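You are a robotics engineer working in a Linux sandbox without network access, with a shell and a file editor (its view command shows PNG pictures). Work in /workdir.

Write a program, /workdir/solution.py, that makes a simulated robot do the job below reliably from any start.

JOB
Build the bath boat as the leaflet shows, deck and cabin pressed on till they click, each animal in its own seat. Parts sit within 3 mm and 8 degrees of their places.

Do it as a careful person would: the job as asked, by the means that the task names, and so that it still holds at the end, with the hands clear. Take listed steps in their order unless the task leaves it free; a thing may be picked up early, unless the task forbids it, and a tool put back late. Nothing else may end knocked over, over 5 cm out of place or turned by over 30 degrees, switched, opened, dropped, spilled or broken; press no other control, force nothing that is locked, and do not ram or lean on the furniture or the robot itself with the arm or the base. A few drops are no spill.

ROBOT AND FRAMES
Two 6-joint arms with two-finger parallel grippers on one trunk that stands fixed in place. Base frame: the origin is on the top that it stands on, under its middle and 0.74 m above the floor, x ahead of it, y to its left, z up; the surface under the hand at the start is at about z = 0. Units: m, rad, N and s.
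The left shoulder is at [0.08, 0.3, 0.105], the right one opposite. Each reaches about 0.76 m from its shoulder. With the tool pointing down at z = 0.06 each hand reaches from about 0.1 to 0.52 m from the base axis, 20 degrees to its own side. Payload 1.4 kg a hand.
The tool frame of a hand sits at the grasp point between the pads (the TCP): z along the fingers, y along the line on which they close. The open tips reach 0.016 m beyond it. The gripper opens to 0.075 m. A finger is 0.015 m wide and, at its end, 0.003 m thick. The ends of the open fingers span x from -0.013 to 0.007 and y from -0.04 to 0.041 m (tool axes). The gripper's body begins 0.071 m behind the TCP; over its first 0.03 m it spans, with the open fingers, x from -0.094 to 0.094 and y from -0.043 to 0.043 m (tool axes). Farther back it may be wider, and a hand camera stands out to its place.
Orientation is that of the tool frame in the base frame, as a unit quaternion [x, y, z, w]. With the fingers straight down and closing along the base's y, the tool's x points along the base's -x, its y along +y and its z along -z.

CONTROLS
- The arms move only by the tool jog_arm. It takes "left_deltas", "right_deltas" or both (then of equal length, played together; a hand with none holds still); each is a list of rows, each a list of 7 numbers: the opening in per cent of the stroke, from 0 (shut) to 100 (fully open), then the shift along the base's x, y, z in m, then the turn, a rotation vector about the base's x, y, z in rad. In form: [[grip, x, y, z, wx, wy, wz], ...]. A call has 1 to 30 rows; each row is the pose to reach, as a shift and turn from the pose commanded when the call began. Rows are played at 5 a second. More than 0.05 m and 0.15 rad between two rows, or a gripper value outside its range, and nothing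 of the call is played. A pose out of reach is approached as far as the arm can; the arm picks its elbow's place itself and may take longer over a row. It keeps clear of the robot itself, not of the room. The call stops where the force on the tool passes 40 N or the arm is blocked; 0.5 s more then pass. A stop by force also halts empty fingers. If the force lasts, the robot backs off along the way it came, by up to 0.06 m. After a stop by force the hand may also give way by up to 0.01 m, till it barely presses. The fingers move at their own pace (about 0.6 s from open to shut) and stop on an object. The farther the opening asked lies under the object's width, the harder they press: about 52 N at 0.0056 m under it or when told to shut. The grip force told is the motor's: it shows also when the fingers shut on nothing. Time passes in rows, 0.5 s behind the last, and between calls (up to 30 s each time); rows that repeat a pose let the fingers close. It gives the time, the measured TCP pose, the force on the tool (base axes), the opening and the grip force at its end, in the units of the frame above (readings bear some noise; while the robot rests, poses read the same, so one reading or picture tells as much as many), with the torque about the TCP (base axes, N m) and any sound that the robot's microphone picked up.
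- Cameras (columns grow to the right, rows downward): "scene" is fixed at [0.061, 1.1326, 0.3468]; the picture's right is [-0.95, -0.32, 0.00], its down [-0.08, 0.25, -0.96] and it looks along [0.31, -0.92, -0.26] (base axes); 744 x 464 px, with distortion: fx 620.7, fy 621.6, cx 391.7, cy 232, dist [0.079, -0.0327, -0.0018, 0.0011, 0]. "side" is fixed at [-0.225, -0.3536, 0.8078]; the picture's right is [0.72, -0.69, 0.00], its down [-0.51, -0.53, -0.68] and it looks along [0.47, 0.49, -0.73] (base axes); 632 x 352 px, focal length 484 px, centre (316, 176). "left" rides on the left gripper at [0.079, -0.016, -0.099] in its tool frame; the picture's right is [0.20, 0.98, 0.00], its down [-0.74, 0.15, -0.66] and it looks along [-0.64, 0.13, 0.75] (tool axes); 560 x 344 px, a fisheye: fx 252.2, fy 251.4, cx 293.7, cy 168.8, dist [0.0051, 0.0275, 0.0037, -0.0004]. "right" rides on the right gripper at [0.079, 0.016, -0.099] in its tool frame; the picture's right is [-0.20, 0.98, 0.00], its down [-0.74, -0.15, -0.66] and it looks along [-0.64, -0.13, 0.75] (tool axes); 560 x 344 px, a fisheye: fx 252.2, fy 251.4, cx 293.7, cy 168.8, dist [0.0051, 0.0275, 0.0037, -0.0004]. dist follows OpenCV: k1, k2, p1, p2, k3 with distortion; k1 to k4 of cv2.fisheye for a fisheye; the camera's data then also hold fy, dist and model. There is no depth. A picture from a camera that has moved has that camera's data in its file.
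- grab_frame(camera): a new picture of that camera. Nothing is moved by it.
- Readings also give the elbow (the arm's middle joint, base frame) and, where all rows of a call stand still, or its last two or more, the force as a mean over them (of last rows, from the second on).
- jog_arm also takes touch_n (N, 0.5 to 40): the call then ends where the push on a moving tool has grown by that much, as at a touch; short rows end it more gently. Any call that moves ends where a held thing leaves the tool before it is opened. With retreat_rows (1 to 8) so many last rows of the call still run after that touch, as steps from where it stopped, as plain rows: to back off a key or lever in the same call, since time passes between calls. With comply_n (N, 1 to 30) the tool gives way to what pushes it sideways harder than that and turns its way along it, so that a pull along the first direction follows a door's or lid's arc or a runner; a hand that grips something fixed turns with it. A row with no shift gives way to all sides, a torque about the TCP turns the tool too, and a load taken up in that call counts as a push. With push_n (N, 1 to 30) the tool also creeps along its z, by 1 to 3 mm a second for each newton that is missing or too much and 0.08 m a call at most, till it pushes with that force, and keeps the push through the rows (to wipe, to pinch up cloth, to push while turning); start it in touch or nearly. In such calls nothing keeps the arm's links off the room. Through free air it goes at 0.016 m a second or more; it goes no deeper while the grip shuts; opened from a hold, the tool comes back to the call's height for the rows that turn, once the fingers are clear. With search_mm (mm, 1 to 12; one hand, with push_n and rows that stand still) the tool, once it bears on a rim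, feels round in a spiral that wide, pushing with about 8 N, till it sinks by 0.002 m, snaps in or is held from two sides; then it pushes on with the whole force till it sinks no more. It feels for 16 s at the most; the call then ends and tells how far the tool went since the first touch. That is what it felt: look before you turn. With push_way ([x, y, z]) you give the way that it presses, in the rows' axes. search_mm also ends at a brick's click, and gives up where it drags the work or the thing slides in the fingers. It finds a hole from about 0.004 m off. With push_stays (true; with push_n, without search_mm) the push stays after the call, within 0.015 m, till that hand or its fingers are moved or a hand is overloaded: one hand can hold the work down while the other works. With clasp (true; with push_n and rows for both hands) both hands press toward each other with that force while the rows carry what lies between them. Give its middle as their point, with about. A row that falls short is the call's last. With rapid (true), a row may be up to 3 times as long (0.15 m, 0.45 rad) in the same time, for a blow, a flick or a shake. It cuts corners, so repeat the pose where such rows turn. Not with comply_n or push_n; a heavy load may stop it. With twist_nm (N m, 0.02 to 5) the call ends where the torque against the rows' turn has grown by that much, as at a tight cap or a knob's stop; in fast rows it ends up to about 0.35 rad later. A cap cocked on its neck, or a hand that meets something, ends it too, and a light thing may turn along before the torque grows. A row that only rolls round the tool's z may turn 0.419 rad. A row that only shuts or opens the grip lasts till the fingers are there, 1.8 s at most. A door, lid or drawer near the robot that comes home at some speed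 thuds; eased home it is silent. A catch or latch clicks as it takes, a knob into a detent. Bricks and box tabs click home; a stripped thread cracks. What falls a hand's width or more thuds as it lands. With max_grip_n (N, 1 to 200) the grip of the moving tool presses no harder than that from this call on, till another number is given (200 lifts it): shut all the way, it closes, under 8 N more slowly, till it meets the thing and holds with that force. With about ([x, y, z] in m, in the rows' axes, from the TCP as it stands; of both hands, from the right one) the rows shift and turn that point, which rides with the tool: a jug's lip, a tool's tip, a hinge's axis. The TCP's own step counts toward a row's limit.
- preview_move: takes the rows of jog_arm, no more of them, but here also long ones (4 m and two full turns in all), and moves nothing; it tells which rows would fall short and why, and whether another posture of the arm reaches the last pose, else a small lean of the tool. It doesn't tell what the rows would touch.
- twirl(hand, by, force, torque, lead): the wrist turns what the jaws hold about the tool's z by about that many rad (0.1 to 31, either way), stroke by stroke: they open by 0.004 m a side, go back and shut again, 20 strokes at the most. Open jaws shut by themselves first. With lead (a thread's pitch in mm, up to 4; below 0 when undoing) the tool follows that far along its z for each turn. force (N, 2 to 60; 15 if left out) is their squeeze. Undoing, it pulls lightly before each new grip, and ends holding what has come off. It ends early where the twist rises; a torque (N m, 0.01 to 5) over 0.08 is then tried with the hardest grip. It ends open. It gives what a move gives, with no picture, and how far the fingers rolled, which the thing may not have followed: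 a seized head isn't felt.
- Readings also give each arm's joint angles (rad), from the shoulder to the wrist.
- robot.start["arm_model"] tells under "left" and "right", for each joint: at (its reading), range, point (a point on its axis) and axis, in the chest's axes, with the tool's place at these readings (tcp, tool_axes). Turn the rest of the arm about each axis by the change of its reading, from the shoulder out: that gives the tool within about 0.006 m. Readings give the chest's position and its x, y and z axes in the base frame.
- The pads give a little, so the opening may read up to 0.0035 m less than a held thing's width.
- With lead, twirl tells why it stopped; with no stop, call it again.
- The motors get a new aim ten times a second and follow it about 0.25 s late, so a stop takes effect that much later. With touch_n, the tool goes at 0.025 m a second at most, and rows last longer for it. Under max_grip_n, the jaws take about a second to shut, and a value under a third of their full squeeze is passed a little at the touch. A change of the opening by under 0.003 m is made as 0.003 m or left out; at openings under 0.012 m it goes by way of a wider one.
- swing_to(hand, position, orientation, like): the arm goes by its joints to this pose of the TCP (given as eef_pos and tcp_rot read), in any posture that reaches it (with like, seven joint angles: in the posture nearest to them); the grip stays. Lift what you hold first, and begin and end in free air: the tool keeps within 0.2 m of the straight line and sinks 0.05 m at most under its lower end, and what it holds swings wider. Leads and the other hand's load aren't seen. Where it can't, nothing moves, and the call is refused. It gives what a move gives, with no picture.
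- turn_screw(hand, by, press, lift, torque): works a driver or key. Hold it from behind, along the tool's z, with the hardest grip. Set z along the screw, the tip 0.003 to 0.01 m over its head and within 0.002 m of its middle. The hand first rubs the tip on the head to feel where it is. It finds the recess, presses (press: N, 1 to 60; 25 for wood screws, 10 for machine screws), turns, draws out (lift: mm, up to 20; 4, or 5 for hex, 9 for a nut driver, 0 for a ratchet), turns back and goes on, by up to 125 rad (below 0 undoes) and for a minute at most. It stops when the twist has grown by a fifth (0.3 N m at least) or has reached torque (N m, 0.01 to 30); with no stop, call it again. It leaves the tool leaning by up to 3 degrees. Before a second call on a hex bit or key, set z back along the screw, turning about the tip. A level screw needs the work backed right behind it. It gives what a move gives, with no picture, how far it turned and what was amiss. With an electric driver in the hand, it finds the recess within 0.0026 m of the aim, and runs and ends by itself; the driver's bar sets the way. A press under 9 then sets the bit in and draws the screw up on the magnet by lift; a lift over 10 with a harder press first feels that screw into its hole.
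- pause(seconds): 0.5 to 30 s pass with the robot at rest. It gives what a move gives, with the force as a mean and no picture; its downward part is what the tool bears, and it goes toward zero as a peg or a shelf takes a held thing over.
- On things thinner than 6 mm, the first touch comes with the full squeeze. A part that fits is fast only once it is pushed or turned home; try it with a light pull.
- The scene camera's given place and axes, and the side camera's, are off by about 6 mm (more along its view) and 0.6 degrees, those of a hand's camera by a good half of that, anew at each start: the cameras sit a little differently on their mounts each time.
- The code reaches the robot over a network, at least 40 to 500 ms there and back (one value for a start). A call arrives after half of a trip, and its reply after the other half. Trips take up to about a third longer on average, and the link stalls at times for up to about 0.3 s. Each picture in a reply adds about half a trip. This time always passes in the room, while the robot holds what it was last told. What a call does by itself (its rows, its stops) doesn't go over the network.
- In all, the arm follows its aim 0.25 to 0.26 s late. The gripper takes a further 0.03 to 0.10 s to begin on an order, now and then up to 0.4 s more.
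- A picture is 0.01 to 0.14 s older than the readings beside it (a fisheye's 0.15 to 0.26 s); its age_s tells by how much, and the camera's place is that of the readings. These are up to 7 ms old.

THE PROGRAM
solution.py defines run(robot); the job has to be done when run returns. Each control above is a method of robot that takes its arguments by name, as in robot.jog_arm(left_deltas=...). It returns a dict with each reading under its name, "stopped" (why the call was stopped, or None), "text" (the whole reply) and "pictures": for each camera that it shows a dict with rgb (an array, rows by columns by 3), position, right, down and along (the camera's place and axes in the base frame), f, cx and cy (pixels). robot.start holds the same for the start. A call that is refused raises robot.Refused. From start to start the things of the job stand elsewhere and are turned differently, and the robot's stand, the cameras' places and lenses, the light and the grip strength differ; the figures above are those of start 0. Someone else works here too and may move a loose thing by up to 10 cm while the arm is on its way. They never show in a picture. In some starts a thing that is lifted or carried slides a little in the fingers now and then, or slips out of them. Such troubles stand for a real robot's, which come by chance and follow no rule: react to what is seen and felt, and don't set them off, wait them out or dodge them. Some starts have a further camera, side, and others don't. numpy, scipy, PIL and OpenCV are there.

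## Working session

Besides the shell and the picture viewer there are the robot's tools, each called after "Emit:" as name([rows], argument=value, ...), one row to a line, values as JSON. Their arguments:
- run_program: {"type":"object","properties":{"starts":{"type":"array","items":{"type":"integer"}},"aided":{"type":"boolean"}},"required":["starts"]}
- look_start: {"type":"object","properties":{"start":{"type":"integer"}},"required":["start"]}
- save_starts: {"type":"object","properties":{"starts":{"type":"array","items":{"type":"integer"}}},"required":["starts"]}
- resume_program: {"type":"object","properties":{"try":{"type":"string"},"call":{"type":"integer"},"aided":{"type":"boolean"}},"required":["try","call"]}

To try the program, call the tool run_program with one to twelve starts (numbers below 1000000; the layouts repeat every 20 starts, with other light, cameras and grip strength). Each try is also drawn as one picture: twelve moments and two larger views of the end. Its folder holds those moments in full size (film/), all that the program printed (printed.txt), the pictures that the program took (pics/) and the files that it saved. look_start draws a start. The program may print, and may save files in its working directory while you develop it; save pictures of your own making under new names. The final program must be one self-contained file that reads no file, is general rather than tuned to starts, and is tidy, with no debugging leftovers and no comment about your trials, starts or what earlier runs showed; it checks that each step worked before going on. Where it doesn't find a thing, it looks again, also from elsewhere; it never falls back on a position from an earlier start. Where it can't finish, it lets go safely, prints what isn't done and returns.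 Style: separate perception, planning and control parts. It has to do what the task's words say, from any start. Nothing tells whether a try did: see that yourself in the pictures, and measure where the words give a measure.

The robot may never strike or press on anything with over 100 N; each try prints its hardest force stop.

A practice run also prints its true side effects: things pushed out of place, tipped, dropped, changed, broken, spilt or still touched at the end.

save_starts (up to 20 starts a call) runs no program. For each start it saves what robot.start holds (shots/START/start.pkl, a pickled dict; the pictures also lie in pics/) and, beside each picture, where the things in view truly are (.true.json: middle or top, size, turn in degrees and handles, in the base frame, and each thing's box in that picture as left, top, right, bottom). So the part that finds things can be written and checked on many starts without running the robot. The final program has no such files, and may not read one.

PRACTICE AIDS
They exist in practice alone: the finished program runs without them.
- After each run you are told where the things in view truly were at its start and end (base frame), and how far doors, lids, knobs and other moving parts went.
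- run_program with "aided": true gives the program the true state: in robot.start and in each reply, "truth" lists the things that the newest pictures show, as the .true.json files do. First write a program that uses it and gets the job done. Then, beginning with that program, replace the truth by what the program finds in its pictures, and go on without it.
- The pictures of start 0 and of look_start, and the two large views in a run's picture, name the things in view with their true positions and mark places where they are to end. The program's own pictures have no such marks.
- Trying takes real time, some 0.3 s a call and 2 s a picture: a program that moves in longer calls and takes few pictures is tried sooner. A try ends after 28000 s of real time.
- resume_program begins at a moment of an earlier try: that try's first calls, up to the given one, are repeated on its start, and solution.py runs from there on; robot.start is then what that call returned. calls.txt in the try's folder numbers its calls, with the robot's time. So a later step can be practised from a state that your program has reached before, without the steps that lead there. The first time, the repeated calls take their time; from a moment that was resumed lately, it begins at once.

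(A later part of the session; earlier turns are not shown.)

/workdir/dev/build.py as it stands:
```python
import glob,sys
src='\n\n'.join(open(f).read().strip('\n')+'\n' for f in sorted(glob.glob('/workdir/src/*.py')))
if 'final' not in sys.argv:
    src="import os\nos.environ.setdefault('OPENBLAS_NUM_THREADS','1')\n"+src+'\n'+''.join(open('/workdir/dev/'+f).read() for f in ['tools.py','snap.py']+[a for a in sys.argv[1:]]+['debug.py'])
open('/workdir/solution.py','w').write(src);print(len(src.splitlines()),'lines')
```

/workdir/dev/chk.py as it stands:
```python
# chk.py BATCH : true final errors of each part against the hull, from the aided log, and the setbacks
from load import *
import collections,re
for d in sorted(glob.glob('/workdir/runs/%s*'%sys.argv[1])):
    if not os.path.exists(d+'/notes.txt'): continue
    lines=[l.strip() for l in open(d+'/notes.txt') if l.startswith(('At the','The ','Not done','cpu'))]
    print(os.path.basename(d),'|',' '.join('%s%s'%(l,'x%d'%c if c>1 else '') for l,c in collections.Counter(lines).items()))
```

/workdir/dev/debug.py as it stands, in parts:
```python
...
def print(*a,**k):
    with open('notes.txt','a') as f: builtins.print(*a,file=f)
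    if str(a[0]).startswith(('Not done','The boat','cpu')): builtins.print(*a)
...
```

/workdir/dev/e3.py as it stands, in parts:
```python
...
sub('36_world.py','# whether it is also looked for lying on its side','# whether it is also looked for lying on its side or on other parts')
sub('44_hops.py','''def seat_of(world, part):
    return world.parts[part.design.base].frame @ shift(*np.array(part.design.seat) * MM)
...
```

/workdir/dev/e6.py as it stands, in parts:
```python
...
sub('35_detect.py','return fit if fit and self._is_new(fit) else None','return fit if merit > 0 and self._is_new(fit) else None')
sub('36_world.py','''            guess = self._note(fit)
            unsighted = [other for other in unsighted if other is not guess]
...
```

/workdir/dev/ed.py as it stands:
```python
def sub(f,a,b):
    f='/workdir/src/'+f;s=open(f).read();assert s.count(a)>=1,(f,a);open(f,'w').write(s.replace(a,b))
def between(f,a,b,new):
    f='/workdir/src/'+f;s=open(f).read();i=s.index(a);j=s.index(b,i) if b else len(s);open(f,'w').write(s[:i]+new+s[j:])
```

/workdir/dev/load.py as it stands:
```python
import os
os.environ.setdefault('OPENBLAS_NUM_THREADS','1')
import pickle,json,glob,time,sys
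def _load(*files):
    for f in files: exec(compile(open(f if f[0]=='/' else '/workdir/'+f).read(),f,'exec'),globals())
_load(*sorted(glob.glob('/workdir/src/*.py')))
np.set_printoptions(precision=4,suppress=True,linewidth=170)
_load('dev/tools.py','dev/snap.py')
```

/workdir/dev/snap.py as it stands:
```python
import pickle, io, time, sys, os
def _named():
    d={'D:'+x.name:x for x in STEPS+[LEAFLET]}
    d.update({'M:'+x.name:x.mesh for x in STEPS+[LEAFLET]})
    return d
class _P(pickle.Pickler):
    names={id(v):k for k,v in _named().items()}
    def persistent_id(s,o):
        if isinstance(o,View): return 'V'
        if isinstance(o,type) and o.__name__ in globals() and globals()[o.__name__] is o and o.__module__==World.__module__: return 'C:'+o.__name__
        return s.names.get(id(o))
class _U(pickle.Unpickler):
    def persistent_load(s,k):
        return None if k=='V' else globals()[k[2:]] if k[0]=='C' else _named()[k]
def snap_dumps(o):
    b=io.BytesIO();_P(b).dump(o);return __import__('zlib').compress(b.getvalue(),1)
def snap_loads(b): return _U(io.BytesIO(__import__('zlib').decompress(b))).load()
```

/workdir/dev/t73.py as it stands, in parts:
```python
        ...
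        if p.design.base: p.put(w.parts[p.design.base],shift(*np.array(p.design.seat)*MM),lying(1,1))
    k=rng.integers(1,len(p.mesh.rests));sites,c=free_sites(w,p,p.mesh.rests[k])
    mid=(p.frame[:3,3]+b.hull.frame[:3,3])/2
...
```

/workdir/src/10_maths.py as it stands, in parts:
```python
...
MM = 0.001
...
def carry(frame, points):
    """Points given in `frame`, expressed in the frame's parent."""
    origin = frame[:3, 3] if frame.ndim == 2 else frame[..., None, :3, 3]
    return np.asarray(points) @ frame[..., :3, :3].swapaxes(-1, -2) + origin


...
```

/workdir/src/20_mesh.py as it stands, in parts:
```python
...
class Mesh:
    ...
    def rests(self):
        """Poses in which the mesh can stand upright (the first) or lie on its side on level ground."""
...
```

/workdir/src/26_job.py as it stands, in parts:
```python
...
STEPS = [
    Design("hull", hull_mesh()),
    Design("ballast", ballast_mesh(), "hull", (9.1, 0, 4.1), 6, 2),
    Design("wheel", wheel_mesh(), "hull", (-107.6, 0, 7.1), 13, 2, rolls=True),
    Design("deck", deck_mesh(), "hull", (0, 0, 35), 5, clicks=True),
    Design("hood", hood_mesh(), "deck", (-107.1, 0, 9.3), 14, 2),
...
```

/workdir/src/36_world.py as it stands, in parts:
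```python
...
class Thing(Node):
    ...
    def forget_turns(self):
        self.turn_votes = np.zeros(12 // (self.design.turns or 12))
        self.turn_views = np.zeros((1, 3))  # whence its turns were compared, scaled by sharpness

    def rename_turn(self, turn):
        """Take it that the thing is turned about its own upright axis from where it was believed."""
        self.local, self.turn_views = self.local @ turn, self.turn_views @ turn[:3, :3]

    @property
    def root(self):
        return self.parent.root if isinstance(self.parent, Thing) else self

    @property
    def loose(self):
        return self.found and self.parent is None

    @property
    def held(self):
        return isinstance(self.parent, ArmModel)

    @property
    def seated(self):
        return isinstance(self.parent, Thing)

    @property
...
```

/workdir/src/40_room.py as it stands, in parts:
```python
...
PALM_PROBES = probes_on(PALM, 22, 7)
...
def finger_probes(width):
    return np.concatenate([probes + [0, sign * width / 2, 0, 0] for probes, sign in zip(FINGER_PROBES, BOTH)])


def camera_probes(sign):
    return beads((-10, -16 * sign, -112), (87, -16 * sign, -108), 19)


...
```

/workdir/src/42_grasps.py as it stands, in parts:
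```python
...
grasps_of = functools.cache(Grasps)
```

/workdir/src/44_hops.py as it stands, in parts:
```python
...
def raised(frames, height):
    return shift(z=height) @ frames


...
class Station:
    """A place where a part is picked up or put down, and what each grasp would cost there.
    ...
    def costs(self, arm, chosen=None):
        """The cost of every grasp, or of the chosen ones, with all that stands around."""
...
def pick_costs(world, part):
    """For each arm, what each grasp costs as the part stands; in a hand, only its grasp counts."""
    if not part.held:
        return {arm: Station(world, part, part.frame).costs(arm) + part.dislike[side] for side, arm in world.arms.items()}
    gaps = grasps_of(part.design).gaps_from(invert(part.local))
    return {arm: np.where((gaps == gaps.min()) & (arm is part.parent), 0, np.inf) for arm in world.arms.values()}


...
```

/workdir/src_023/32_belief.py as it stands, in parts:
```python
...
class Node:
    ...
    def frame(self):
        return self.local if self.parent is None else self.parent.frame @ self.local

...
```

```bash
cd /workdir/dev; cat > t74.py <<'EOF'
from load import *
def clr(g,frame):
    tools=frame@g.tools;pr=np.r_[finger_probes(g.widths.min()),PALM_PROBES,camera_probes(0)]
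    return np.min(tools[:,2,:3]@pr[:,:3].T-pr[:,3],1)+tools[:,2,3]
for d in STEPS:
  if d.name in sys.argv:
    g=grasps_of(d);up=clr(g,np.eye(4))
    for r in d.mesh.rests[1:6]:
        c=np.minimum(clr(g,r),up);o=np.argsort(-c)[:5];print(d.name,r[2,:3].round(2),[(g.kinds[k].tolist(),round(clr(g,r)[k]/MM,1),round(up[k]/MM,1)) for k in o])
EOF
python3 t74.py mast lion giraffe fox "aft funnel" | sed 's/np.float64//g;s/\.0,/,/g' | cut -c1-220
```

```text
aft funnel [-0.92  0.38  0.02] [([0, 45, 2, 0], (2.2), (7.1)), ([0, 45, 2, 0], (2.2), (7.1)), ([0, 40, 2, 0], (1.9), (16.8)), ([0, 40, 2, 0], (1.9), (16.8)), ([0, 45, 5, 0], (0.0), (4.1))]
aft funnel [-0.61 -0.79  0.02] [([0, 45, 2, 0], (2.2), (7.1)), ([0, 45, 2, 0], (2.2), (7.1)), ([0, 40, 2, 0], (1.9), (16.8)), ([0, 40, 2, 0], (1.9), (16.8)), ([0, 45, 5, 0], (0.0), (4.1))]
aft funnel [0.38 0.92 0.02] [([0, 45, 2, 0], (2.2), (7.1)), ([0, 45, 2, 0], (2.2), (7.1)), ([0, 40, 2, 0], (1.9), (16.8)), ([0, 40, 2, 0], (1.9), (16.8)), ([0, 45, 5, 0], (0.0), (4.1))]
aft funnel [-0.92 -0.38  0.02] [([0, 45, 2, 0], (2.2), (7.1)), ([0, 45, 2, 0], (2.2), (7.1)), ([0, 40, 2, 0], (1.9), (16.8)), ([0, 40, 2, 0], (1.9), (16.8)), ([0, 45, 5, 0], (0.0), (4.1))]
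aft funnel [ 0.38 -0.92  0.02] [([0, 45, 2, 0], (2.2), (7.1)), ([0, 45, 2, 0], (2.2), (7.1)), ([0, 40, 2, 0], (1.9), (16.8)), ([0, 40, 2, 0], (1.9), (16.8)), ([0, 45, 5, 0], (0.0), (4.1))]
mast [ 0.19  0.98 -0.08] [([2, 50, 0, 165], (2.2), (2.4)), ([2, 45, 0, 165], (1.8), (12.1)), ([2, 50, 0, 180], (1.5), (2.4)), ([2, 45, 0, 180], (1.2), (12.1)), ([2, 50, 0, 150], (0.8), (2.4))]
mast [ 0.19 -0.98 -0.08] [([2, 50, 0, 15], (2.2), (2.4)), ([2, 45, 0, 15], (1.8), (12.1)), ([2, 50, 0, 0], (1.5), (2.4)), ([2, 45, 0, 0], (1.2), (12.1)), ([2, 50, 0, 30], (0.8), (2.4))]
mast [-0.96  0.26 -0.08] [([2, 45, 6, 270], (-2.8), (6.1)), ([2, 50, 6, 270], (-2.8), (-3.6)), ([0, -55, 4, 75], (-7.5), (-10.4)), ([0, 40, 4, 255], (-11.8), (-6.2)), ([0, 40, 4, 240], (-12.1), (-6.2))]
mast [-0.96 -0.26 -0.08] [([2, 45, 6, 270], (-2.8), (6.1)), ([2, 50, 6, 270], (-2.8), (-3.6)), ([0, -55, 4, 105], (-7.5), (-10.4)), ([0, 40, 4, 285], (-11.8), (-6.2)), ([0, 40, 4, 300], (-12.1), (-6.2))]
mast [ 0.96 -0.    0.28] [([2, -55, 0, 270], (16.8), (17.6)), ([2, -50, 0, 270], (16.3), (30.5)), ([2, -55, 0, 285], (16.2), (17.6)), ([2, -55, 0, 255], (16.2), (17.6)), ([2, -45, 0, 270], (15.8), (31.9))]
lion [0.98 0.2  0.  ] [([2, -60, 3, 270], (1.1), (5.4)), ([2, 50, 3, 90], (0.9), (3.1)), ([2, 45, 3, 90], (0.7), (12.8)), ([2, 40, 3, 90], (0.6), (22.5)), ([2, 50, 6, 90], (-1.3), (0.1))]
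lion [ 0.92 -0.38  0.01] [([2, 50, 3, 90], (-1.0), (3.1)), ([2, 45, 3, 90], (-1.2), (12.8)), ([2, 40, 3, 90], (-1.4), (22.5)), ([1, 50, 3, 30], (-1.6), (3.1)), ([0, 40, 2, 30], (-1.7), (2.8))]
lion [-0.73 -0.69  0.01] [([1, -60, 3, 135], (6.5), (5.4)), ([1, -55, 3, 135], (5.1), (18.3)), ([1, 50, 3, 315], (5.6), (3.1)), ([0, 40, 2, 315], (5.6), (2.8)), ([0, 40, 2, 330], (2.1), (2.8))]
lion [-0.73  0.69  0.01] [([1, -60, 3, 45], (6.5), (5.4)), ([1, 45, 3, 225], (5.3), (12.8)), ([1, 40, 3, 225], (5.2), (22.5)), ([1, -55, 3, 45], (5.1), (18.3)), ([1, 50, 3, 225], (5.6), (3.1))]
lion [-0.84  0.   -0.54] [([2, 60, 3, 270], (-28.3), (-15.7)), ([2, -70, 3, 90], (-28.9), (-20.1)), ([2, 60, 6, 270], (-28.9), (-18.7)), ([2, -70, 6, 90], (-29.6), (-23.1)), ([2, 70, 3, 270], (-2.4), (-33.2))]
giraffe [-0.61  0.8   0.02] [([1, -65, 3, 30], (6.9), (14.5)), ([1, -65, 3, 45], (6.8), (14.5)), ([1, -60, 3, 30], (6.6), (27.3)), ([1, -60, 3, 45], (6.5), (27.3)), ([1, 60, 3, 210], (5.9), (6.2))]
giraffe [-0.61 -0.8   0.02] [([1, -65, 3, 150], (6.9), (14.5)), ([1, -65, 3, 135], (6.8), (14.5)), ([1, -60, 3, 150], (6.6), (27.3)), ([1, -60, 3, 135], (6.5), (27.3)), ([1, 60, 3, 330], (5.9), (6.2))]
giraffe [ 0.83 -0.56  0.  ] [([1, -65, 3, 225], (5.6), (14.5)), ([1, 60, 3, 45], (4.5), (6.2)), ([1, 55, 3, 45], (4.2), (15.5)), ([1, 50, 3, 45], (3.9), (25.0)), ([1, 45, 3, 45], (3.7), (34.7))]
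giraffe [0.83 0.56 0.  ] [([1, -65, 3, 315], (5.6), (14.5)), ([1, 60, 3, 135], (4.5), (6.2)), ([1, 55, 3, 135], (4.2), (15.5)), ([1, 50, 3, 135], (3.9), (25.0)), ([1, 45, 3, 135], (3.7), (34.7))]
giraffe [-0.94 -0.32  0.08] [([1, -65, 3, 120], (10.8), (14.5)), ([1, -60, 3, 120], (10.5), (27.3)), ([1, 55, 3, 300], (9.3), (15.5)), ([1, -65, 3, 135], (9.1), (14.5)), ([1, 50, 3, 300], (9.0), (25.0))]
fox [-0.56 -0.83  0.  ] [([1, -60, 3, 150], (5.7), (5.4)), ([1, 45, 3, 330], (4.5), (12.8)), ([1, 40, 3, 330], (3.9), (22.5)), ([1, 50, 3, 330], (4.7), (3.1)), ([1, -60, 3, 135], (3.0), (5.4))]
fox [-0.56  0.83  0.  ] [([1, -60, 3, 30], (5.7), (5.4)), ([1, 45, 3, 210], (4.5), (12.8)), ([1, 40, 3, 210], (3.9), (22.5)), ([1, 50, 3, 210], (4.7), (3.1)), ([1, -60, 3, 45], (3.0), (5.4))]
fox [ 0.2  -0.98  0.  ] [([0, 40, 2, 345], (0.0), (2.8)), ([1, 50, 3, 345], (-0.2), (3.1)), ([1, 45, 3, 345], (-0.4), (12.8)), ([1, 40, 3, 345], (-0.5), (22.5)), ([0, 40, 2, 45], (-1.2), (2.8))]
fox [0.2  0.98 0.  ] [([0, 40, 2, 195], (0.0), (2.8)), ([1, 50, 3, 195], (-0.2), (3.1)), ([1, 45, 3, 195], (-0.4), (12.8)), ([1, 40, 3, 195], (-0.5), (22.5)), ([0, 40, 2, 135], (-1.2), (2.8))]
fox [0.83 0.56 0.  ] [([1, -60, 3, 300], (5.7), (5.4)), ([1, 45, 3, 120], (4.5), (12.8)), ([1, 40, 3, 120], (3.9), (22.5)), ([1, 50, 3, 120], (4.7), (3.1)), ([1, -60, 3, 315], (3.0), (5.4))]
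```

```bash
cd /workdir/dev; cat > e7.py <<'EOF'
from ed import *
sub('36_world.py','''    @property
    def perched(self):
        """Whether it lies loose on another part."""
        return self.loose and carry(self.frame, self.mesh.corners)[:, 2].min() > 3 * MM
''','''    @property
    def bottom(self):
        return carry(self.frame, self.mesh.corners)[:, 2].min()

    @property
    def perched(self):
        """Whether it lies loose on another part."""
        return self.loose and self.bottom > 3 * MM
''')
sub('44_hops.py','''        return {arm: Station(world, part, part.frame).costs(arm) + part.dislike[side] for side, arm in world.arms.items()}''',
'''        station = Station(world, part, raised(part.frame, 0 if part.perched else -part.bottom))
        return {arm: station.costs(arm) + part.dislike[arm.side] for arm in world.arms.values()}''')
EOF
PYTHONPATH=. python3 e7.py; sed -i 's/k=rng.integers(1,len(p.mesh.rests))/k=rng.integers(1,3 if name=="mast" else len(p.mesh.rests))/' t73.py; (timeout 280 python3 t73.py mast 10 > a.out 2>&1 &); timeout 280 python3 t73.py "fox" 8; sleep 20; cat a.out
```

```text
fox rest4 at [0.35 0.03] NONE 4s
fox rest3 at [0.37 0.18] NONE 2s
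fox rest6 at [0.2  0.05] l[0, 90, 5]/5.2 > l[0, 45, 2]/3.1 10s
fox rest3 at [0.42 0.03] l[0, -100, 2]/9.2 > l[1, -70, 3]/6.9 7s
fox rest2 at [0.37 0.18] r[0, 40, 2]/4.2 > l[0, 0, 5]/0.1 5s
fox rest5 at [0.35 0.03] l[1, -60, 3]/7.8 > l[0, -30, 2]/1.4 4s
fox rest1 at [0.22 0.28] l[1, 50, 3]/7.7 > l[0, 0, 5]/0.1 4s
fox rest7 at [0.15 0.08] NONE 3s
mast rest2 at [0.45 0.03] l[2, 80, 0]/7.7 > l[2, -65, 0]/4.9 10s
mast rest2 at [0.25 0.3 ] l[2, -90, 0]/12.5 > r[2, 50, 0]/7.9 > l[1, 30, 6]/2.0 11s
mast rest2 at [0.35 0.18] l[2, 90, 0]/7.3 > l[2, -65, 0]/4.5 4s
mast rest2 at [0.4 0.2] l[2, 50, 0]/7.5 > l[1, -30, 6]/1.3 3s
mast rest1 at [0.4 0.2] l[2, 50, 0]/8.1 > l[1, -30, 6]/1.3 4s
mast rest1 at [0.4  0.05] l[0, 90, 4]/11.8 > l[2, 50, 0]/7.3 > l[2, -20, 6]/1.4 9s
mast rest2 at [0.17 0.13] r[2, 50, 0]/7.3 > l[1, -20, 6]/0.8 5s
mast rest1 at [0.15 0.  ] r[0, -90, 4]/10.9 > l[2, 50, 0]/6.7 > l[1, -20, 6]/0.7 11s
```

```bash
cd /workdir/dev; python3 build.py; cp -r ../src ../src_026
```

```text
3435 lines
```

Emit:
run_program(starts=[130,131,140,141,142,143,145,137], aided=true)

```text
start 130: the program ran to its end; ended at 981 s after 509 calls; force stops 0; side effects: none; picture: runs/026_start130/film.png
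truly, at the start (base frame, m): boat hull middle [0.293, -0.279, 0.02], turned -3.0 degrees; ballast weight middle [0.31, -0.722, 0.008], turned -179.0 degrees; paddle wheel middle [0.359, -0.16, 0.022], turned 138.0 degrees; wheel hood middle [0.499, -0.576, 0.008], turned 101.0 degrees; cabin roof middle [0.245, 0.178, 0.012], turned -173.0 degrees; boat funnel middle [0.224, -0.509, 0.017], turned 41.0 degrees; boat funnel middle [0.352, -0.578, 0.017], turned -11.0 degrees; flag mast middle [0.474, -0.646, 0.034], turned -174.0 degrees; toy lifebuoy middle [0.389, -0.375, 0.005], turned 121.0 degrees; toy lion middle [0.239, -0.64, 0.026], turned -33.0 degrees; toy giraffe middle [0.375, -0.688, 0.035], turned 125.0 degrees; toy fox middle [0.234, -0.461, 0.027], turned -38.0 degrees; boat deck middle [0.369, 0.042, 0.013], turned -9.0 degrees; boat cabin middle [0.395, -0.515, 0.017], turned -100.0 degrees
truly, at the end (base frame, m): boat hull middle [0.191, -0.053, 0.02], turned -60.0 degrees; ballast weight middle [0.197, -0.062, 0.012], turned -60.0 degrees; paddle wheel middle [0.139, 0.04, 0.03], turned -60.0 degrees; wheel hood middle [0.138, 0.04, 0.053], turned 120.0 degrees; cabin roof middle [0.173, -0.02, 0.085], turned 120.0 degrees; boat funnel middle [0.162, -0.001, 0.102], turned 162.0 degrees; boat funnel middle [0.184, -0.039, 0.102], turned 97.0 degrees; flag mast middle [0.169, -0.013, 0.119], turned -61.0 degrees; toy lifebuoy middle [0.244, -0.146, 0.05], turned -180.0 degrees; toy lion middle [0.223, -0.108, 0.071], turned -61.0 degrees; toy giraffe middle [0.222, -0.063, 0.08], turned -59.0 degrees; toy fox middle [0.185, -0.084, 0.072], turned -60.0 degrees; boat deck middle [0.191, -0.052, 0.048], turned -60.0 degrees; boat cabin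 middle [0.172, -0.019, 0.062], turned 120.0 degrees
The boat is built.
cpu 158.65045268 calls 509

start 131: the program ran to its end; ended at 1100 s after 531 calls; force stops 0; side effects: none; picture: runs/026_start131/film.png
truly, at the start (base frame, m): boat hull middle [0.358, 0.367, 0.02], turned -47.0 degrees; ballast weight middle [0.174, -0.111, 0.008], turned -130.0 degrees; paddle wheel middle [0.639, 0.414, 0.022], turned 57.0 degrees; wheel hood middle [0.153, -0.225, 0.008], turned -142.0 degrees; cabin roof middle [0.514, 0.485, 0.012], turned -46.0 degrees; boat funnel middle [0.371, -0.174, 0.017], turned -35.0 degrees; boat funnel middle [0.379, 0.171, 0.017], turned 106.0 degrees; flag mast middle [0.442, -0.281, 0.034], turned 117.0 degrees; toy lifebuoy middle [0.222, 0.274, 0.005], turned 116.0 degrees; toy lion middle [0.228, -0.07, 0.026], turned 39.0 degrees; toy giraffe middle [0.025, -0.172, 0.035], turned 131.0 degrees; toy fox middle [0.316, -0.113, 0.027], turned -162.0 degrees; boat deck middle [0.534, 0.164, 0.013], turned -139.0 degrees; boat cabin middle [0.323, 0.114, 0.017], turned 170.0 degrees; boat leaflet middle [0.605, -0.027, 0.133], turned -135.0 degrees
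truly, at the end (base frame, m): boat hull middle [0.396, 0.374, 0.02], turned -13.0 degrees; ballast weight middle [0.406, 0.372, 0.012], turned -13.0 degrees; paddle wheel middle [0.292, 0.398, 0.03], turned -13.0 degrees; wheel hood middle [0.292, 0.397, 0.053], turned -13.0 degrees; cabin roof middle [0.358, 0.383, 0.085], turned -13.0 degrees; boat funnel middle [0.337, 0.388, 0.102], turned -7.0 degrees; boat funnel middle [0.38, 0.378, 0.102], turned 150.0 degrees; flag mast middle [0.35, 0.385, 0.119], turned -13.0 degrees; toy lifebuoy middle [0.5, 0.351, 0.05], turned 92.0 degrees; toy lion middle [0.458, 0.361, 0.071], turned -12.0 degrees; toy giraffe middle [0.424, 0.39, 0.08], turned -11.0 degrees; toy fox middle [0.416, 0.348, 0.072], turned -11.0 degrees; boat deck middle [0.396, 0.375, 0.048], turned -13.0 degrees; boat cabin middle [0.359, 0.383, 0.062], turned 167.0 degrees
The boat is built.
cpu 163.663369125 calls 531

start 140: the program ran to its end; ended at 987 s after 508 calls; force stops 0; side effects: none; picture: runs/026_start140/film.png
truly, at the start (base frame, m): boat hull middle [0.333, 0.373, 0.02], turned 91.0 degrees; ballast weight middle [0.497, 0.14, 0.008], turned 137.0 degrees; paddle wheel middle [0.303, 0.645, 0.022], turned -134.0 degrees; wheel hood middle [0.299, -0.211, 0.008], turned 70.0 degrees; cabin roof middle [0.13, 0.501, 0.012], turned -113.0 degrees; boat funnel middle [0.415, 0.322, 0.017], turned -146.0 degrees; boat funnel middle [0.244, 0.216, 0.017], turned 137.0 degrees; flag mast middle [0.14, 0.248, 0.034], turned 21.0 degrees; toy lifebuoy middle [0.445, 0.228, 0.005], turned 14.0 degrees; toy lion middle [0.367, 0.022, 0.026], turned 24.0 degrees; toy giraffe middle [0.371, 0.17, 0.035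], turned -10.0 degrees; toy fox middle [0.434, -0.014, 0.027], turned 153.0 degrees; boat deck middle [0.476, 0.501, 0.013], turned -92.0 degrees; boat cabin middle [0.462, -0.08, 0.017], turned 89.0 degrees; boat leaflet middle [0.66, 0.348, 0.133], turned -90.0 degrees
truly, at the end (base frame, m): boat hull middle [0.203, 0.028, 0.02], turned 91.0 degrees; ballast weight middle [0.203, 0.039, 0.012], turned 91.0 degrees; paddle wheel middle [0.206, -0.079, 0.03], turned 91.0 degrees; wheel hood middle [0.204, -0.079, 0.053], turned 91.0 degrees; cabin roof middle [0.204, -0.01, 0.085], turned 91.0 degrees; boat funnel middle [0.204, -0.033, 0.102], turned 149.0 degrees; boat funnel middle [0.203, 0.012, 0.102], turned 111.0 degrees; flag mast middle [0.204, -0.018, 0.119], turned 92.0 degrees; toy lifebuoy middle [0.2, 0.135, 0.05], turned -14.0 degrees; toy lion middle [0.202, 0.091, 0.071], turned 90.0 degrees; toy giraffe middle [0.181, 0.052, 0.08], turned 92.0 degrees; toy fox middle [0.224, 0.053, 0.072], turned 91.0 degrees; boat deck middle [0.203, 0.028, 0.048], turned 91.0 degrees; boat cabin middle [0.203, -0.01, 0.062], turned 91.0 degrees
The boat is built.
cpu 179.462632978 calls 508

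start 141: the program ran to its end; ended at 1246 s after 541 calls; force stops 0; side effects: none; picture: runs/026_start141/film.png
truly, at the start (base frame, m): boat hull middle [0.331, -0.112, 0.02], turned -45.0 degrees; ballast weight middle [0.529, -0.089, 0.008], turned -106.0 degrees; paddle wheel middle [0.109, -0.049, 0.022], turned -33.0 degrees; wheel hood middle [0.506, -0.292, 0.008], turned 61.0 degrees; cabin roof middle [0.124, -0.171, 0.012], turned 108.0 degrees; boat funnel middle [0.701, -0.123, 0.017], turned -94.0 degrees; boat funnel middle [0.536, -0.205, 0.017], turned 84.0 degrees; flag mast middle [0.243, -0.144, 0.034], turned -120.0 degrees; toy lifebuoy middle [0.194, -0.229, 0.005], turned 129.0 degrees; toy lion middle [0.613, -0.288, 0.026], turned -46.0 degrees; toy giraffe middle [0.428, -0.094, 0.035], turned 112.0 degrees; toy fox middle [0.299, -0.282, 0.027], turned -2.0 degrees; boat deck middle [0.278, 0.119, 0.013], turned -44.0 degrees; boat cabin middle [0.484, -0.434, 0.017], turned -104.0 degrees; boat leaflet middle [0.558, 0.094, 0.133], turned -46.0 degrees
truly, at the end (base frame, m): boat hull middle [0.348, -0.125, 0.02], turned 137.0 degrees; ballast weight middle [0.341, -0.118, 0.012], turned -44.0 degrees; paddle wheel middle [0.426, -0.198, 0.03], turned -43.0 degrees; wheel hood middle [0.426, -0.198, 0.053], turned 136.0 degrees; cabin roof middle [0.377, -0.151, 0.085], turned 137.0 degrees; boat funnel middle [0.361, -0.136, 0.102], turned -95.0 degrees; boat funnel middle [0.393, -0.166, 0.102], turned 91.0 degrees; flag mast middle [0.383, -0.157, 0.119], turned 138.0 degrees; toy lifebuoy middle [0.271, -0.052, 0.05], turned -178.0 degrees; toy lion middle [0.302, -0.081, 0.071], turned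 137.0 degrees; toy giraffe middle [0.316, -0.124, 0.08], turned 137.0 degrees; toy fox middle [0.346, -0.092, 0.072], turned 135.0 degrees; boat deck middle [0.349, -0.125, 0.048], turned 136.0 degrees; boat cabin middle [0.376, -0.151, 0.062], turned -43.0 degrees
The boat is built.
cpu 277.287656982 calls 541

start 142: the program ran to its end; ended at 988 s after 499 calls; force stops 0; side effects: none; picture: runs/026_start142/film.png
truly, at the start (base frame, m): boat hull middle [0.404, 0.106, 0.02], turned -137.0 degrees; ballast weight middle [0.405, -0.226, 0.008], turned 57.0 degrees; paddle wheel middle [0.553, 0.272, 0.022], turned -70.0 degrees; wheel hood middle [0.167, -0.088, 0.008], turned -40.0 degrees; cabin roof middle [0.336, 0.412, 0.012], turned 22.0 degrees; boat funnel middle [0.263, 0.24, 0.017], turned -4.0 degrees; boat funnel middle [0.33, -0.263, 0.017], turned -159.0 degrees; flag mast middle [0.344, 0.196, 0.034], turned -164.0 degrees; toy lifebuoy middle [0.383, 0.34, 0.005], turned 139.0 degrees; toy lion middle [0.166, 0.098, 0.026], turned -119.0 degrees; toy giraffe middle [0.207, -0.004, 0.035], turned 135.0 degrees; toy fox middle [0.186, 0.155, 0.027], turned 176.0 degrees; boat deck middle [0.627, 0.15, 0.013], turned -134.0 degrees; boat cabin middle [0.438, -0.062, 0.017], turned 83.0 degrees; boat leaflet middle [0.656, -0.079, 0.133], turned -133.0 degrees
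truly, at the end (base frame, m): boat hull middle [0.319, -0.052, 0.02], turned 74.0 degrees; ballast weight middle [0.322, -0.042, 0.012], turned 74.0 degrees; paddle wheel middle [0.29, -0.156, 0.03], turned -105.0 degrees; wheel hood middle [0.29, -0.155, 0.053], turned -105.0 degrees; cabin roof middle [0.309, -0.089, 0.085], turned -106.0 degrees; boat funnel middle [0.314, -0.068, 0.102], turned -57.0 degrees; boat funnel middle [0.302, -0.11, 0.102], turned -116.0 degrees; flag mast middle [0.307, -0.097, 0.119], turned 76.0 degrees; toy lifebuoy middle [0.348, 0.05, 0.05], turned 150.0 degrees; toy lion middle [0.336, 0.009, 0.071], turned 75.0 degrees; toy giraffe middle [0.304, -0.024, 0.08], turned 76.0 degrees; toy fox middle [0.347, -0.034, 0.072], turned 73.0 degrees; boat deck middle [0.319, -0.053, 0.048], turned 75.0 degrees; boat cabin middle [0.309, -0.089, 0.062], turned 74.0 degrees
The boat is built.
cpu 183.997433918 calls 499

start 143: the program ran to its end; ended at 1556 s after 770 calls; force stops 0; side effects: none; picture: runs/026_start143/film.png
truly, at the start (base frame, m): boat hull middle [0.394, 0.159, 0.02], turned -135.0 degrees; ballast weight middle [0.337, -0.009, 0.008], turned 22.0 degrees; paddle wheel middle [0.412, 0.343, 0.022], turned 143.0 degrees; wheel hood middle [0.216, -0.045, 0.008], turned 22.0 degrees; cabin roof middle [0.303, 0.27, 0.012], turned 108.0 degrees; boat funnel middle [0.464, 0.008, 0.017], turned -88.0 degrees; boat funnel middle [0.421, 0.031, 0.017], turned 15.0 degrees; flag mast middle [0.217, 0.111, 0.034], turned -112.0 degrees; toy lifebuoy middle [0.589, 0.392, 0.005], turned -26.0 degrees; toy lion middle [0.029, -0.161, 0.026], turned -112.0 degrees; toy giraffe middle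 [0.288, -0.158, 0.035], turned -113.0 degrees; toy fox middle [0.23, 0.232, 0.027], turned -176.0 degrees; boat deck middle [0.613, 0.209, 0.013], turned -135.0 degrees; boat cabin middle [0.125, 0.1, 0.017], turned 1.0 degrees; boat leaflet middle [0.601, -0.033, 0.133], turned -135.0 degrees
truly, at the end (base frame, m): boat hull middle [0.447, 0.182, 0.02], turned -137.0 degrees; ballast weight middle [0.44, 0.175, 0.012], turned 43.0 degrees; paddle wheel middle [0.525, 0.257, 0.03], turned -137.0 degrees; wheel hood middle [0.525, 0.256, 0.053], turned 43.0 degrees; cabin roof middle [0.475, 0.209, 0.085], turned -136.0 degrees; boat funnel middle [0.46, 0.194, 0.102], turned -56.0 degrees; boat funnel middle [0.491, 0.224, 0.102], turned 38.0 degrees; flag mast middle [0.481, 0.215, 0.119], turned -136.0 degrees; toy lifebuoy middle [0.37, 0.109, 0.05], turned -62.0 degrees; toy lion middle [0.401, 0.138, 0.071], turned -137.0 degrees; toy giraffe middle [0.444, 0.151, 0.08], turned -137.0 degrees; toy fox middle [0.415, 0.181, 0.072], turned -137.0 degrees; boat deck middle [0.447, 0.183, 0.048], turned -137.0 degrees; boat cabin middle [0.475, 0.209, 0.062], turned 44.0 degrees
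The boat is built.
cpu 289.327870458 calls 770

start 145: the program ran to its end; ended at 1037 s after 534 calls; force stops 0; side effects: none; picture: runs/026_start145/film.png
truly, at the start (base frame, m): boat hull middle [0.259, 0.146, 0.02], turned -43.0 degrees; ballast weight middle [0.303, -0.117, 0.008], turned -96.0 degrees; paddle wheel middle [0.267, 0.489, 0.022], turned -116.0 degrees; wheel hood middle [0.173, -0.188, 0.008], turned -44.0 degrees; cabin roof middle [0.505, 0.173, 0.012], turned 121.0 degrees; boat funnel middle [0.389, 0.238, 0.017], turned 62.0 degrees; boat funnel middle [0.226, 0.036, 0.017], turned -17.0 degrees; flag mast middle [0.034, -0.143, 0.034], turned 25.0 degrees; toy lifebuoy middle [0.348, 0.204, 0.005], turned 97.0 degrees; toy lion middle [0.41, 0.187, 0.026], turned 104.0 degrees; toy giraffe middle [0.47, 0.078, 0.035], turned 178.0 degrees; toy fox middle [0.086, -0.024, 0.027], turned 84.0 degrees; boat deck middle [0.589, 0.36, 0.013], turned -16.0 degrees; boat cabin middle [0.174, -0.05, 0.017], turned 11.0 degrees; boat leaflet middle [0.616, -0.026, 0.133], turned -132.0 degrees
truly, at the end (base frame, m): boat hull middle [0.319, 0.348, 0.02], turned -120.0 degrees; ballast weight middle [0.314, 0.338, 0.012], turned 60.0 degrees; paddle wheel middle [0.372, 0.441, 0.03], turned -120.0 degrees; wheel hood middle [0.372, 0.441, 0.053], turned 61.0 degrees; cabin roof middle [0.338, 0.381, 0.085], turned -120.0 degrees; boat funnel middle [0.348, 0.401, 0.102], turned 88.0 degrees; boat funnel middle [0.326, 0.363, 0.102], turned 51.0 degrees; flag mast middle [0.342, 0.389, 0.119], turned -120.0 degrees; toy lifebuoy middle [0.265, 0.255, 0.05], turned 105.0 degrees; toy lion middle [0.287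, 0.292, 0.071], turned -121.0 degrees; toy giraffe middle [0.325, 0.316, 0.08], turned -121.0 degrees; toy fox middle [0.288, 0.337, 0.072], turned -120.0 degrees; boat deck middle [0.319, 0.348, 0.048], turned -120.0 degrees; boat cabin middle [0.338, 0.381, 0.062], turned 60.0 degrees
The boat is built.
cpu 196.40143394 calls 534

start 137: the program ran to its end; ended at 1316 s after 581 calls; force stops 0; side effects: none; picture: runs/026_start137/film.png
truly, at the start (base frame, m): boat hull middle [0.429, 0.123, 0.02], turned -135.0 degrees; ballast weight middle [0.105, -0.195, 0.008], turned -145.0 degrees; paddle wheel middle [0.456, -0.011, 0.022], turned 92.0 degrees; wheel hood middle [0.271, 0.131, 0.008], turned 168.0 degrees; cabin roof middle [0.567, 0.309, 0.012], turned 52.0 degrees; boat funnel middle [0.211, -0.145, 0.017], turned 64.0 degrees; boat funnel middle [0.263, -0.166, 0.017], turned 89.0 degrees; flag mast middle [0.417, 0.231, 0.034], turned -63.0 degrees; toy lifebuoy middle [0.378, 0.31, 0.005], turned -131.0 degrees; toy lion middle [0.066, -0.074, 0.026], turned 134.0 degrees; toy giraffe middle [0.161, -0.084, 0.035], turned 44.0 degrees; toy fox middle [0.408, -0.095, 0.027], turned -78.0 degrees; boat deck middle [0.658, 0.17, 0.013], turned -133.0 degrees; boat cabin middle [0.343, -0.138, 0.017], turned 62.0 degrees; boat leaflet middle [0.612, -0.106, 0.133], turned -135.0 degrees
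truly, at the end (base frame, m): boat hull middle [0.223, 0.042, 0.02], turned -24.0 degrees; ballast weight middle [0.232, 0.038, 0.012], turned -24.0 degrees; paddle wheel middle [0.125, 0.085, 0.03], turned 156.0 degrees; wheel hood middle [0.124, 0.086, 0.053], turned 156.0 degrees; cabin roof middle [0.187, 0.058, 0.085], turned -25.0 degrees; boat funnel middle [0.207, 0.048, 0.102], turned 87.0 degrees; boat funnel middle [0.167, 0.067, 0.102], turned 125.0 degrees; flag mast middle [0.18, 0.061, 0.119], turned -25.0 degrees; toy lifebuoy middle [0.32, -0.001, 0.05], turned 126.0 degrees; toy lion middle [0.281, 0.017, 0.071], turned -24.0 degrees; toy giraffe middle [0.253, 0.052, 0.08], turned -26.0 degrees; toy fox middle [0.236, 0.013, 0.072], turned -25.0 degrees; boat deck middle [0.222, 0.042, 0.048], turned -24.0 degrees; boat cabin middle [0.187, 0.058, 0.062], turned -24.0 degrees
The boat is built.
cpu 257.075802599 calls 581
```

```bash
cd /workdir/dev; python3 chk.py 026 | cut -c1-600; cat t52.py | head -20; grep -n "note(" ../src/*.py | wc -l
```

```text
026_start130 | The mast has left its seat. The boat is built. cpu 158.65045268 calls 509
026_start131 | At the giraffe: the right arm fell short. The boat is built. cpu 163.663369125 calls 531
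026_start137 | The boat is built. cpu 257.075802599 calls 581
026_start140 | The boat is built. cpu 179.462632978 calls 508
026_start141 | At the ballast: the ballast isn't seen where it was. The boat is built. cpu 277.287656982 calls 541
026_start142 | At the deck: the hull isn't seen where it was.x3 The boat is built. cpu 183.997433918 calls 499
026_start143 | At the ballast: the hull isn't seen where it was. At the lion: the right arm fell short.x2 At the lion: the fingers missed the lion.x3 At the lion: the fingers don't get to the lion. At the giraffe: the giraffe doesn't sit right. At the giraffe: the giraffe doesn't go in. The boat is built. cpu 289.327870458 calls 770
026_start145 | At the deck: the deck isn't seen where it was. The boat is built. cpu 196.40143394 calls 534
# true movement of held parts in the fingers between calls, and moves of loose parts with no hand near
from load import *
for d in sorted(glob.glob('/workdir/runs/0[12]*/log.pkl')):
    L=pickle.load(open(d,'rb'));out=[];prev={};pos={}
    for n,name,kw,r in L:
        if 'left_eef_pos' in r: R=r
        if r.get('stopped'): out.append('#%d stop %s'%(n,r['stopped'][:40]))
        if 'heard' in r and r['heard'] and 'snap' not in str(r['heard']): out.append('#%d heard %s'%(n,r['heard']))
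        for t in r.get('truth',[]) if name=='jog_arm' else []:
            if t['name']=='boat funnel': continue
            c=np.array(t['centre']);k=t['name']
            near=min(norm(c-R[s+'_eef_pos']) for s in SIDES)
            if k in pos and norm(c-pos[k][0])>.015 and c[2]<.04 and pos[k][0][2]<.04 and min(near,pos[k][1])>.05: out.append('#%d moved %s %.0f'%(n,k,norm(c-pos[k][0])/MM))
            pos[k]=(c,near)
    if len(L)>100: print(d[14:-8],len(L),'; '.join(out)[:260])
21
```

```bash
cd /workdir; ls; wc -l src/*; cat dev/build.py; ls runs | tail -20
```

```text
dev
pics
runs
shots
solution.py
src
src_023
src_026
start0
    14 src/00_header.py
   121 src/10_maths.py
   267 src/20_mesh.py
   115 src/22_shapes.py
   110 src/24_robot.py
    45 src/26_job.py
    29 src/28_palette.py
   200 src/30_view.py
   160 src/32_belief.py
   197 src/34_fit.py
   233 src/35_detect.py
   470 src/36_world.py
   170 src/40_room.py
   112 src/42_grasps.py
   309 src/44_hops.py
    89 src/46_scout.py
   175 src/50_driver.py
   278 src/52_skills.py
   183 src/60_job.py
  3277 total
import glob,sys
src='\n\n'.join(open(f).read().strip('\n')+'\n' for f in sorted(glob.glob('/workdir/src/*.py')))
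if 'final' not in sys.argv:
    src="import os\nos.environ.setdefault('OPENBLAS_NUM_THREADS','1')\n"+src+'\n'+''.join(open('/workdir/dev/'+f).read() for f in ['tools.py','snap.py']+[a for a in sys.argv[1:]]+['debug.py'])
open('/workdir/solution.py','w').write(src);print(len(src.splitlines()),'lines')
024_start108
024_start109
024_start114
024_start117
024_start118
024_start119
025_start120
025_start121
025_start122
025_start123
025_start125
025_start129
026_start130
026_start131
026_start137
026_start140
026_start141
026_start142
026_start143
026_start145
```

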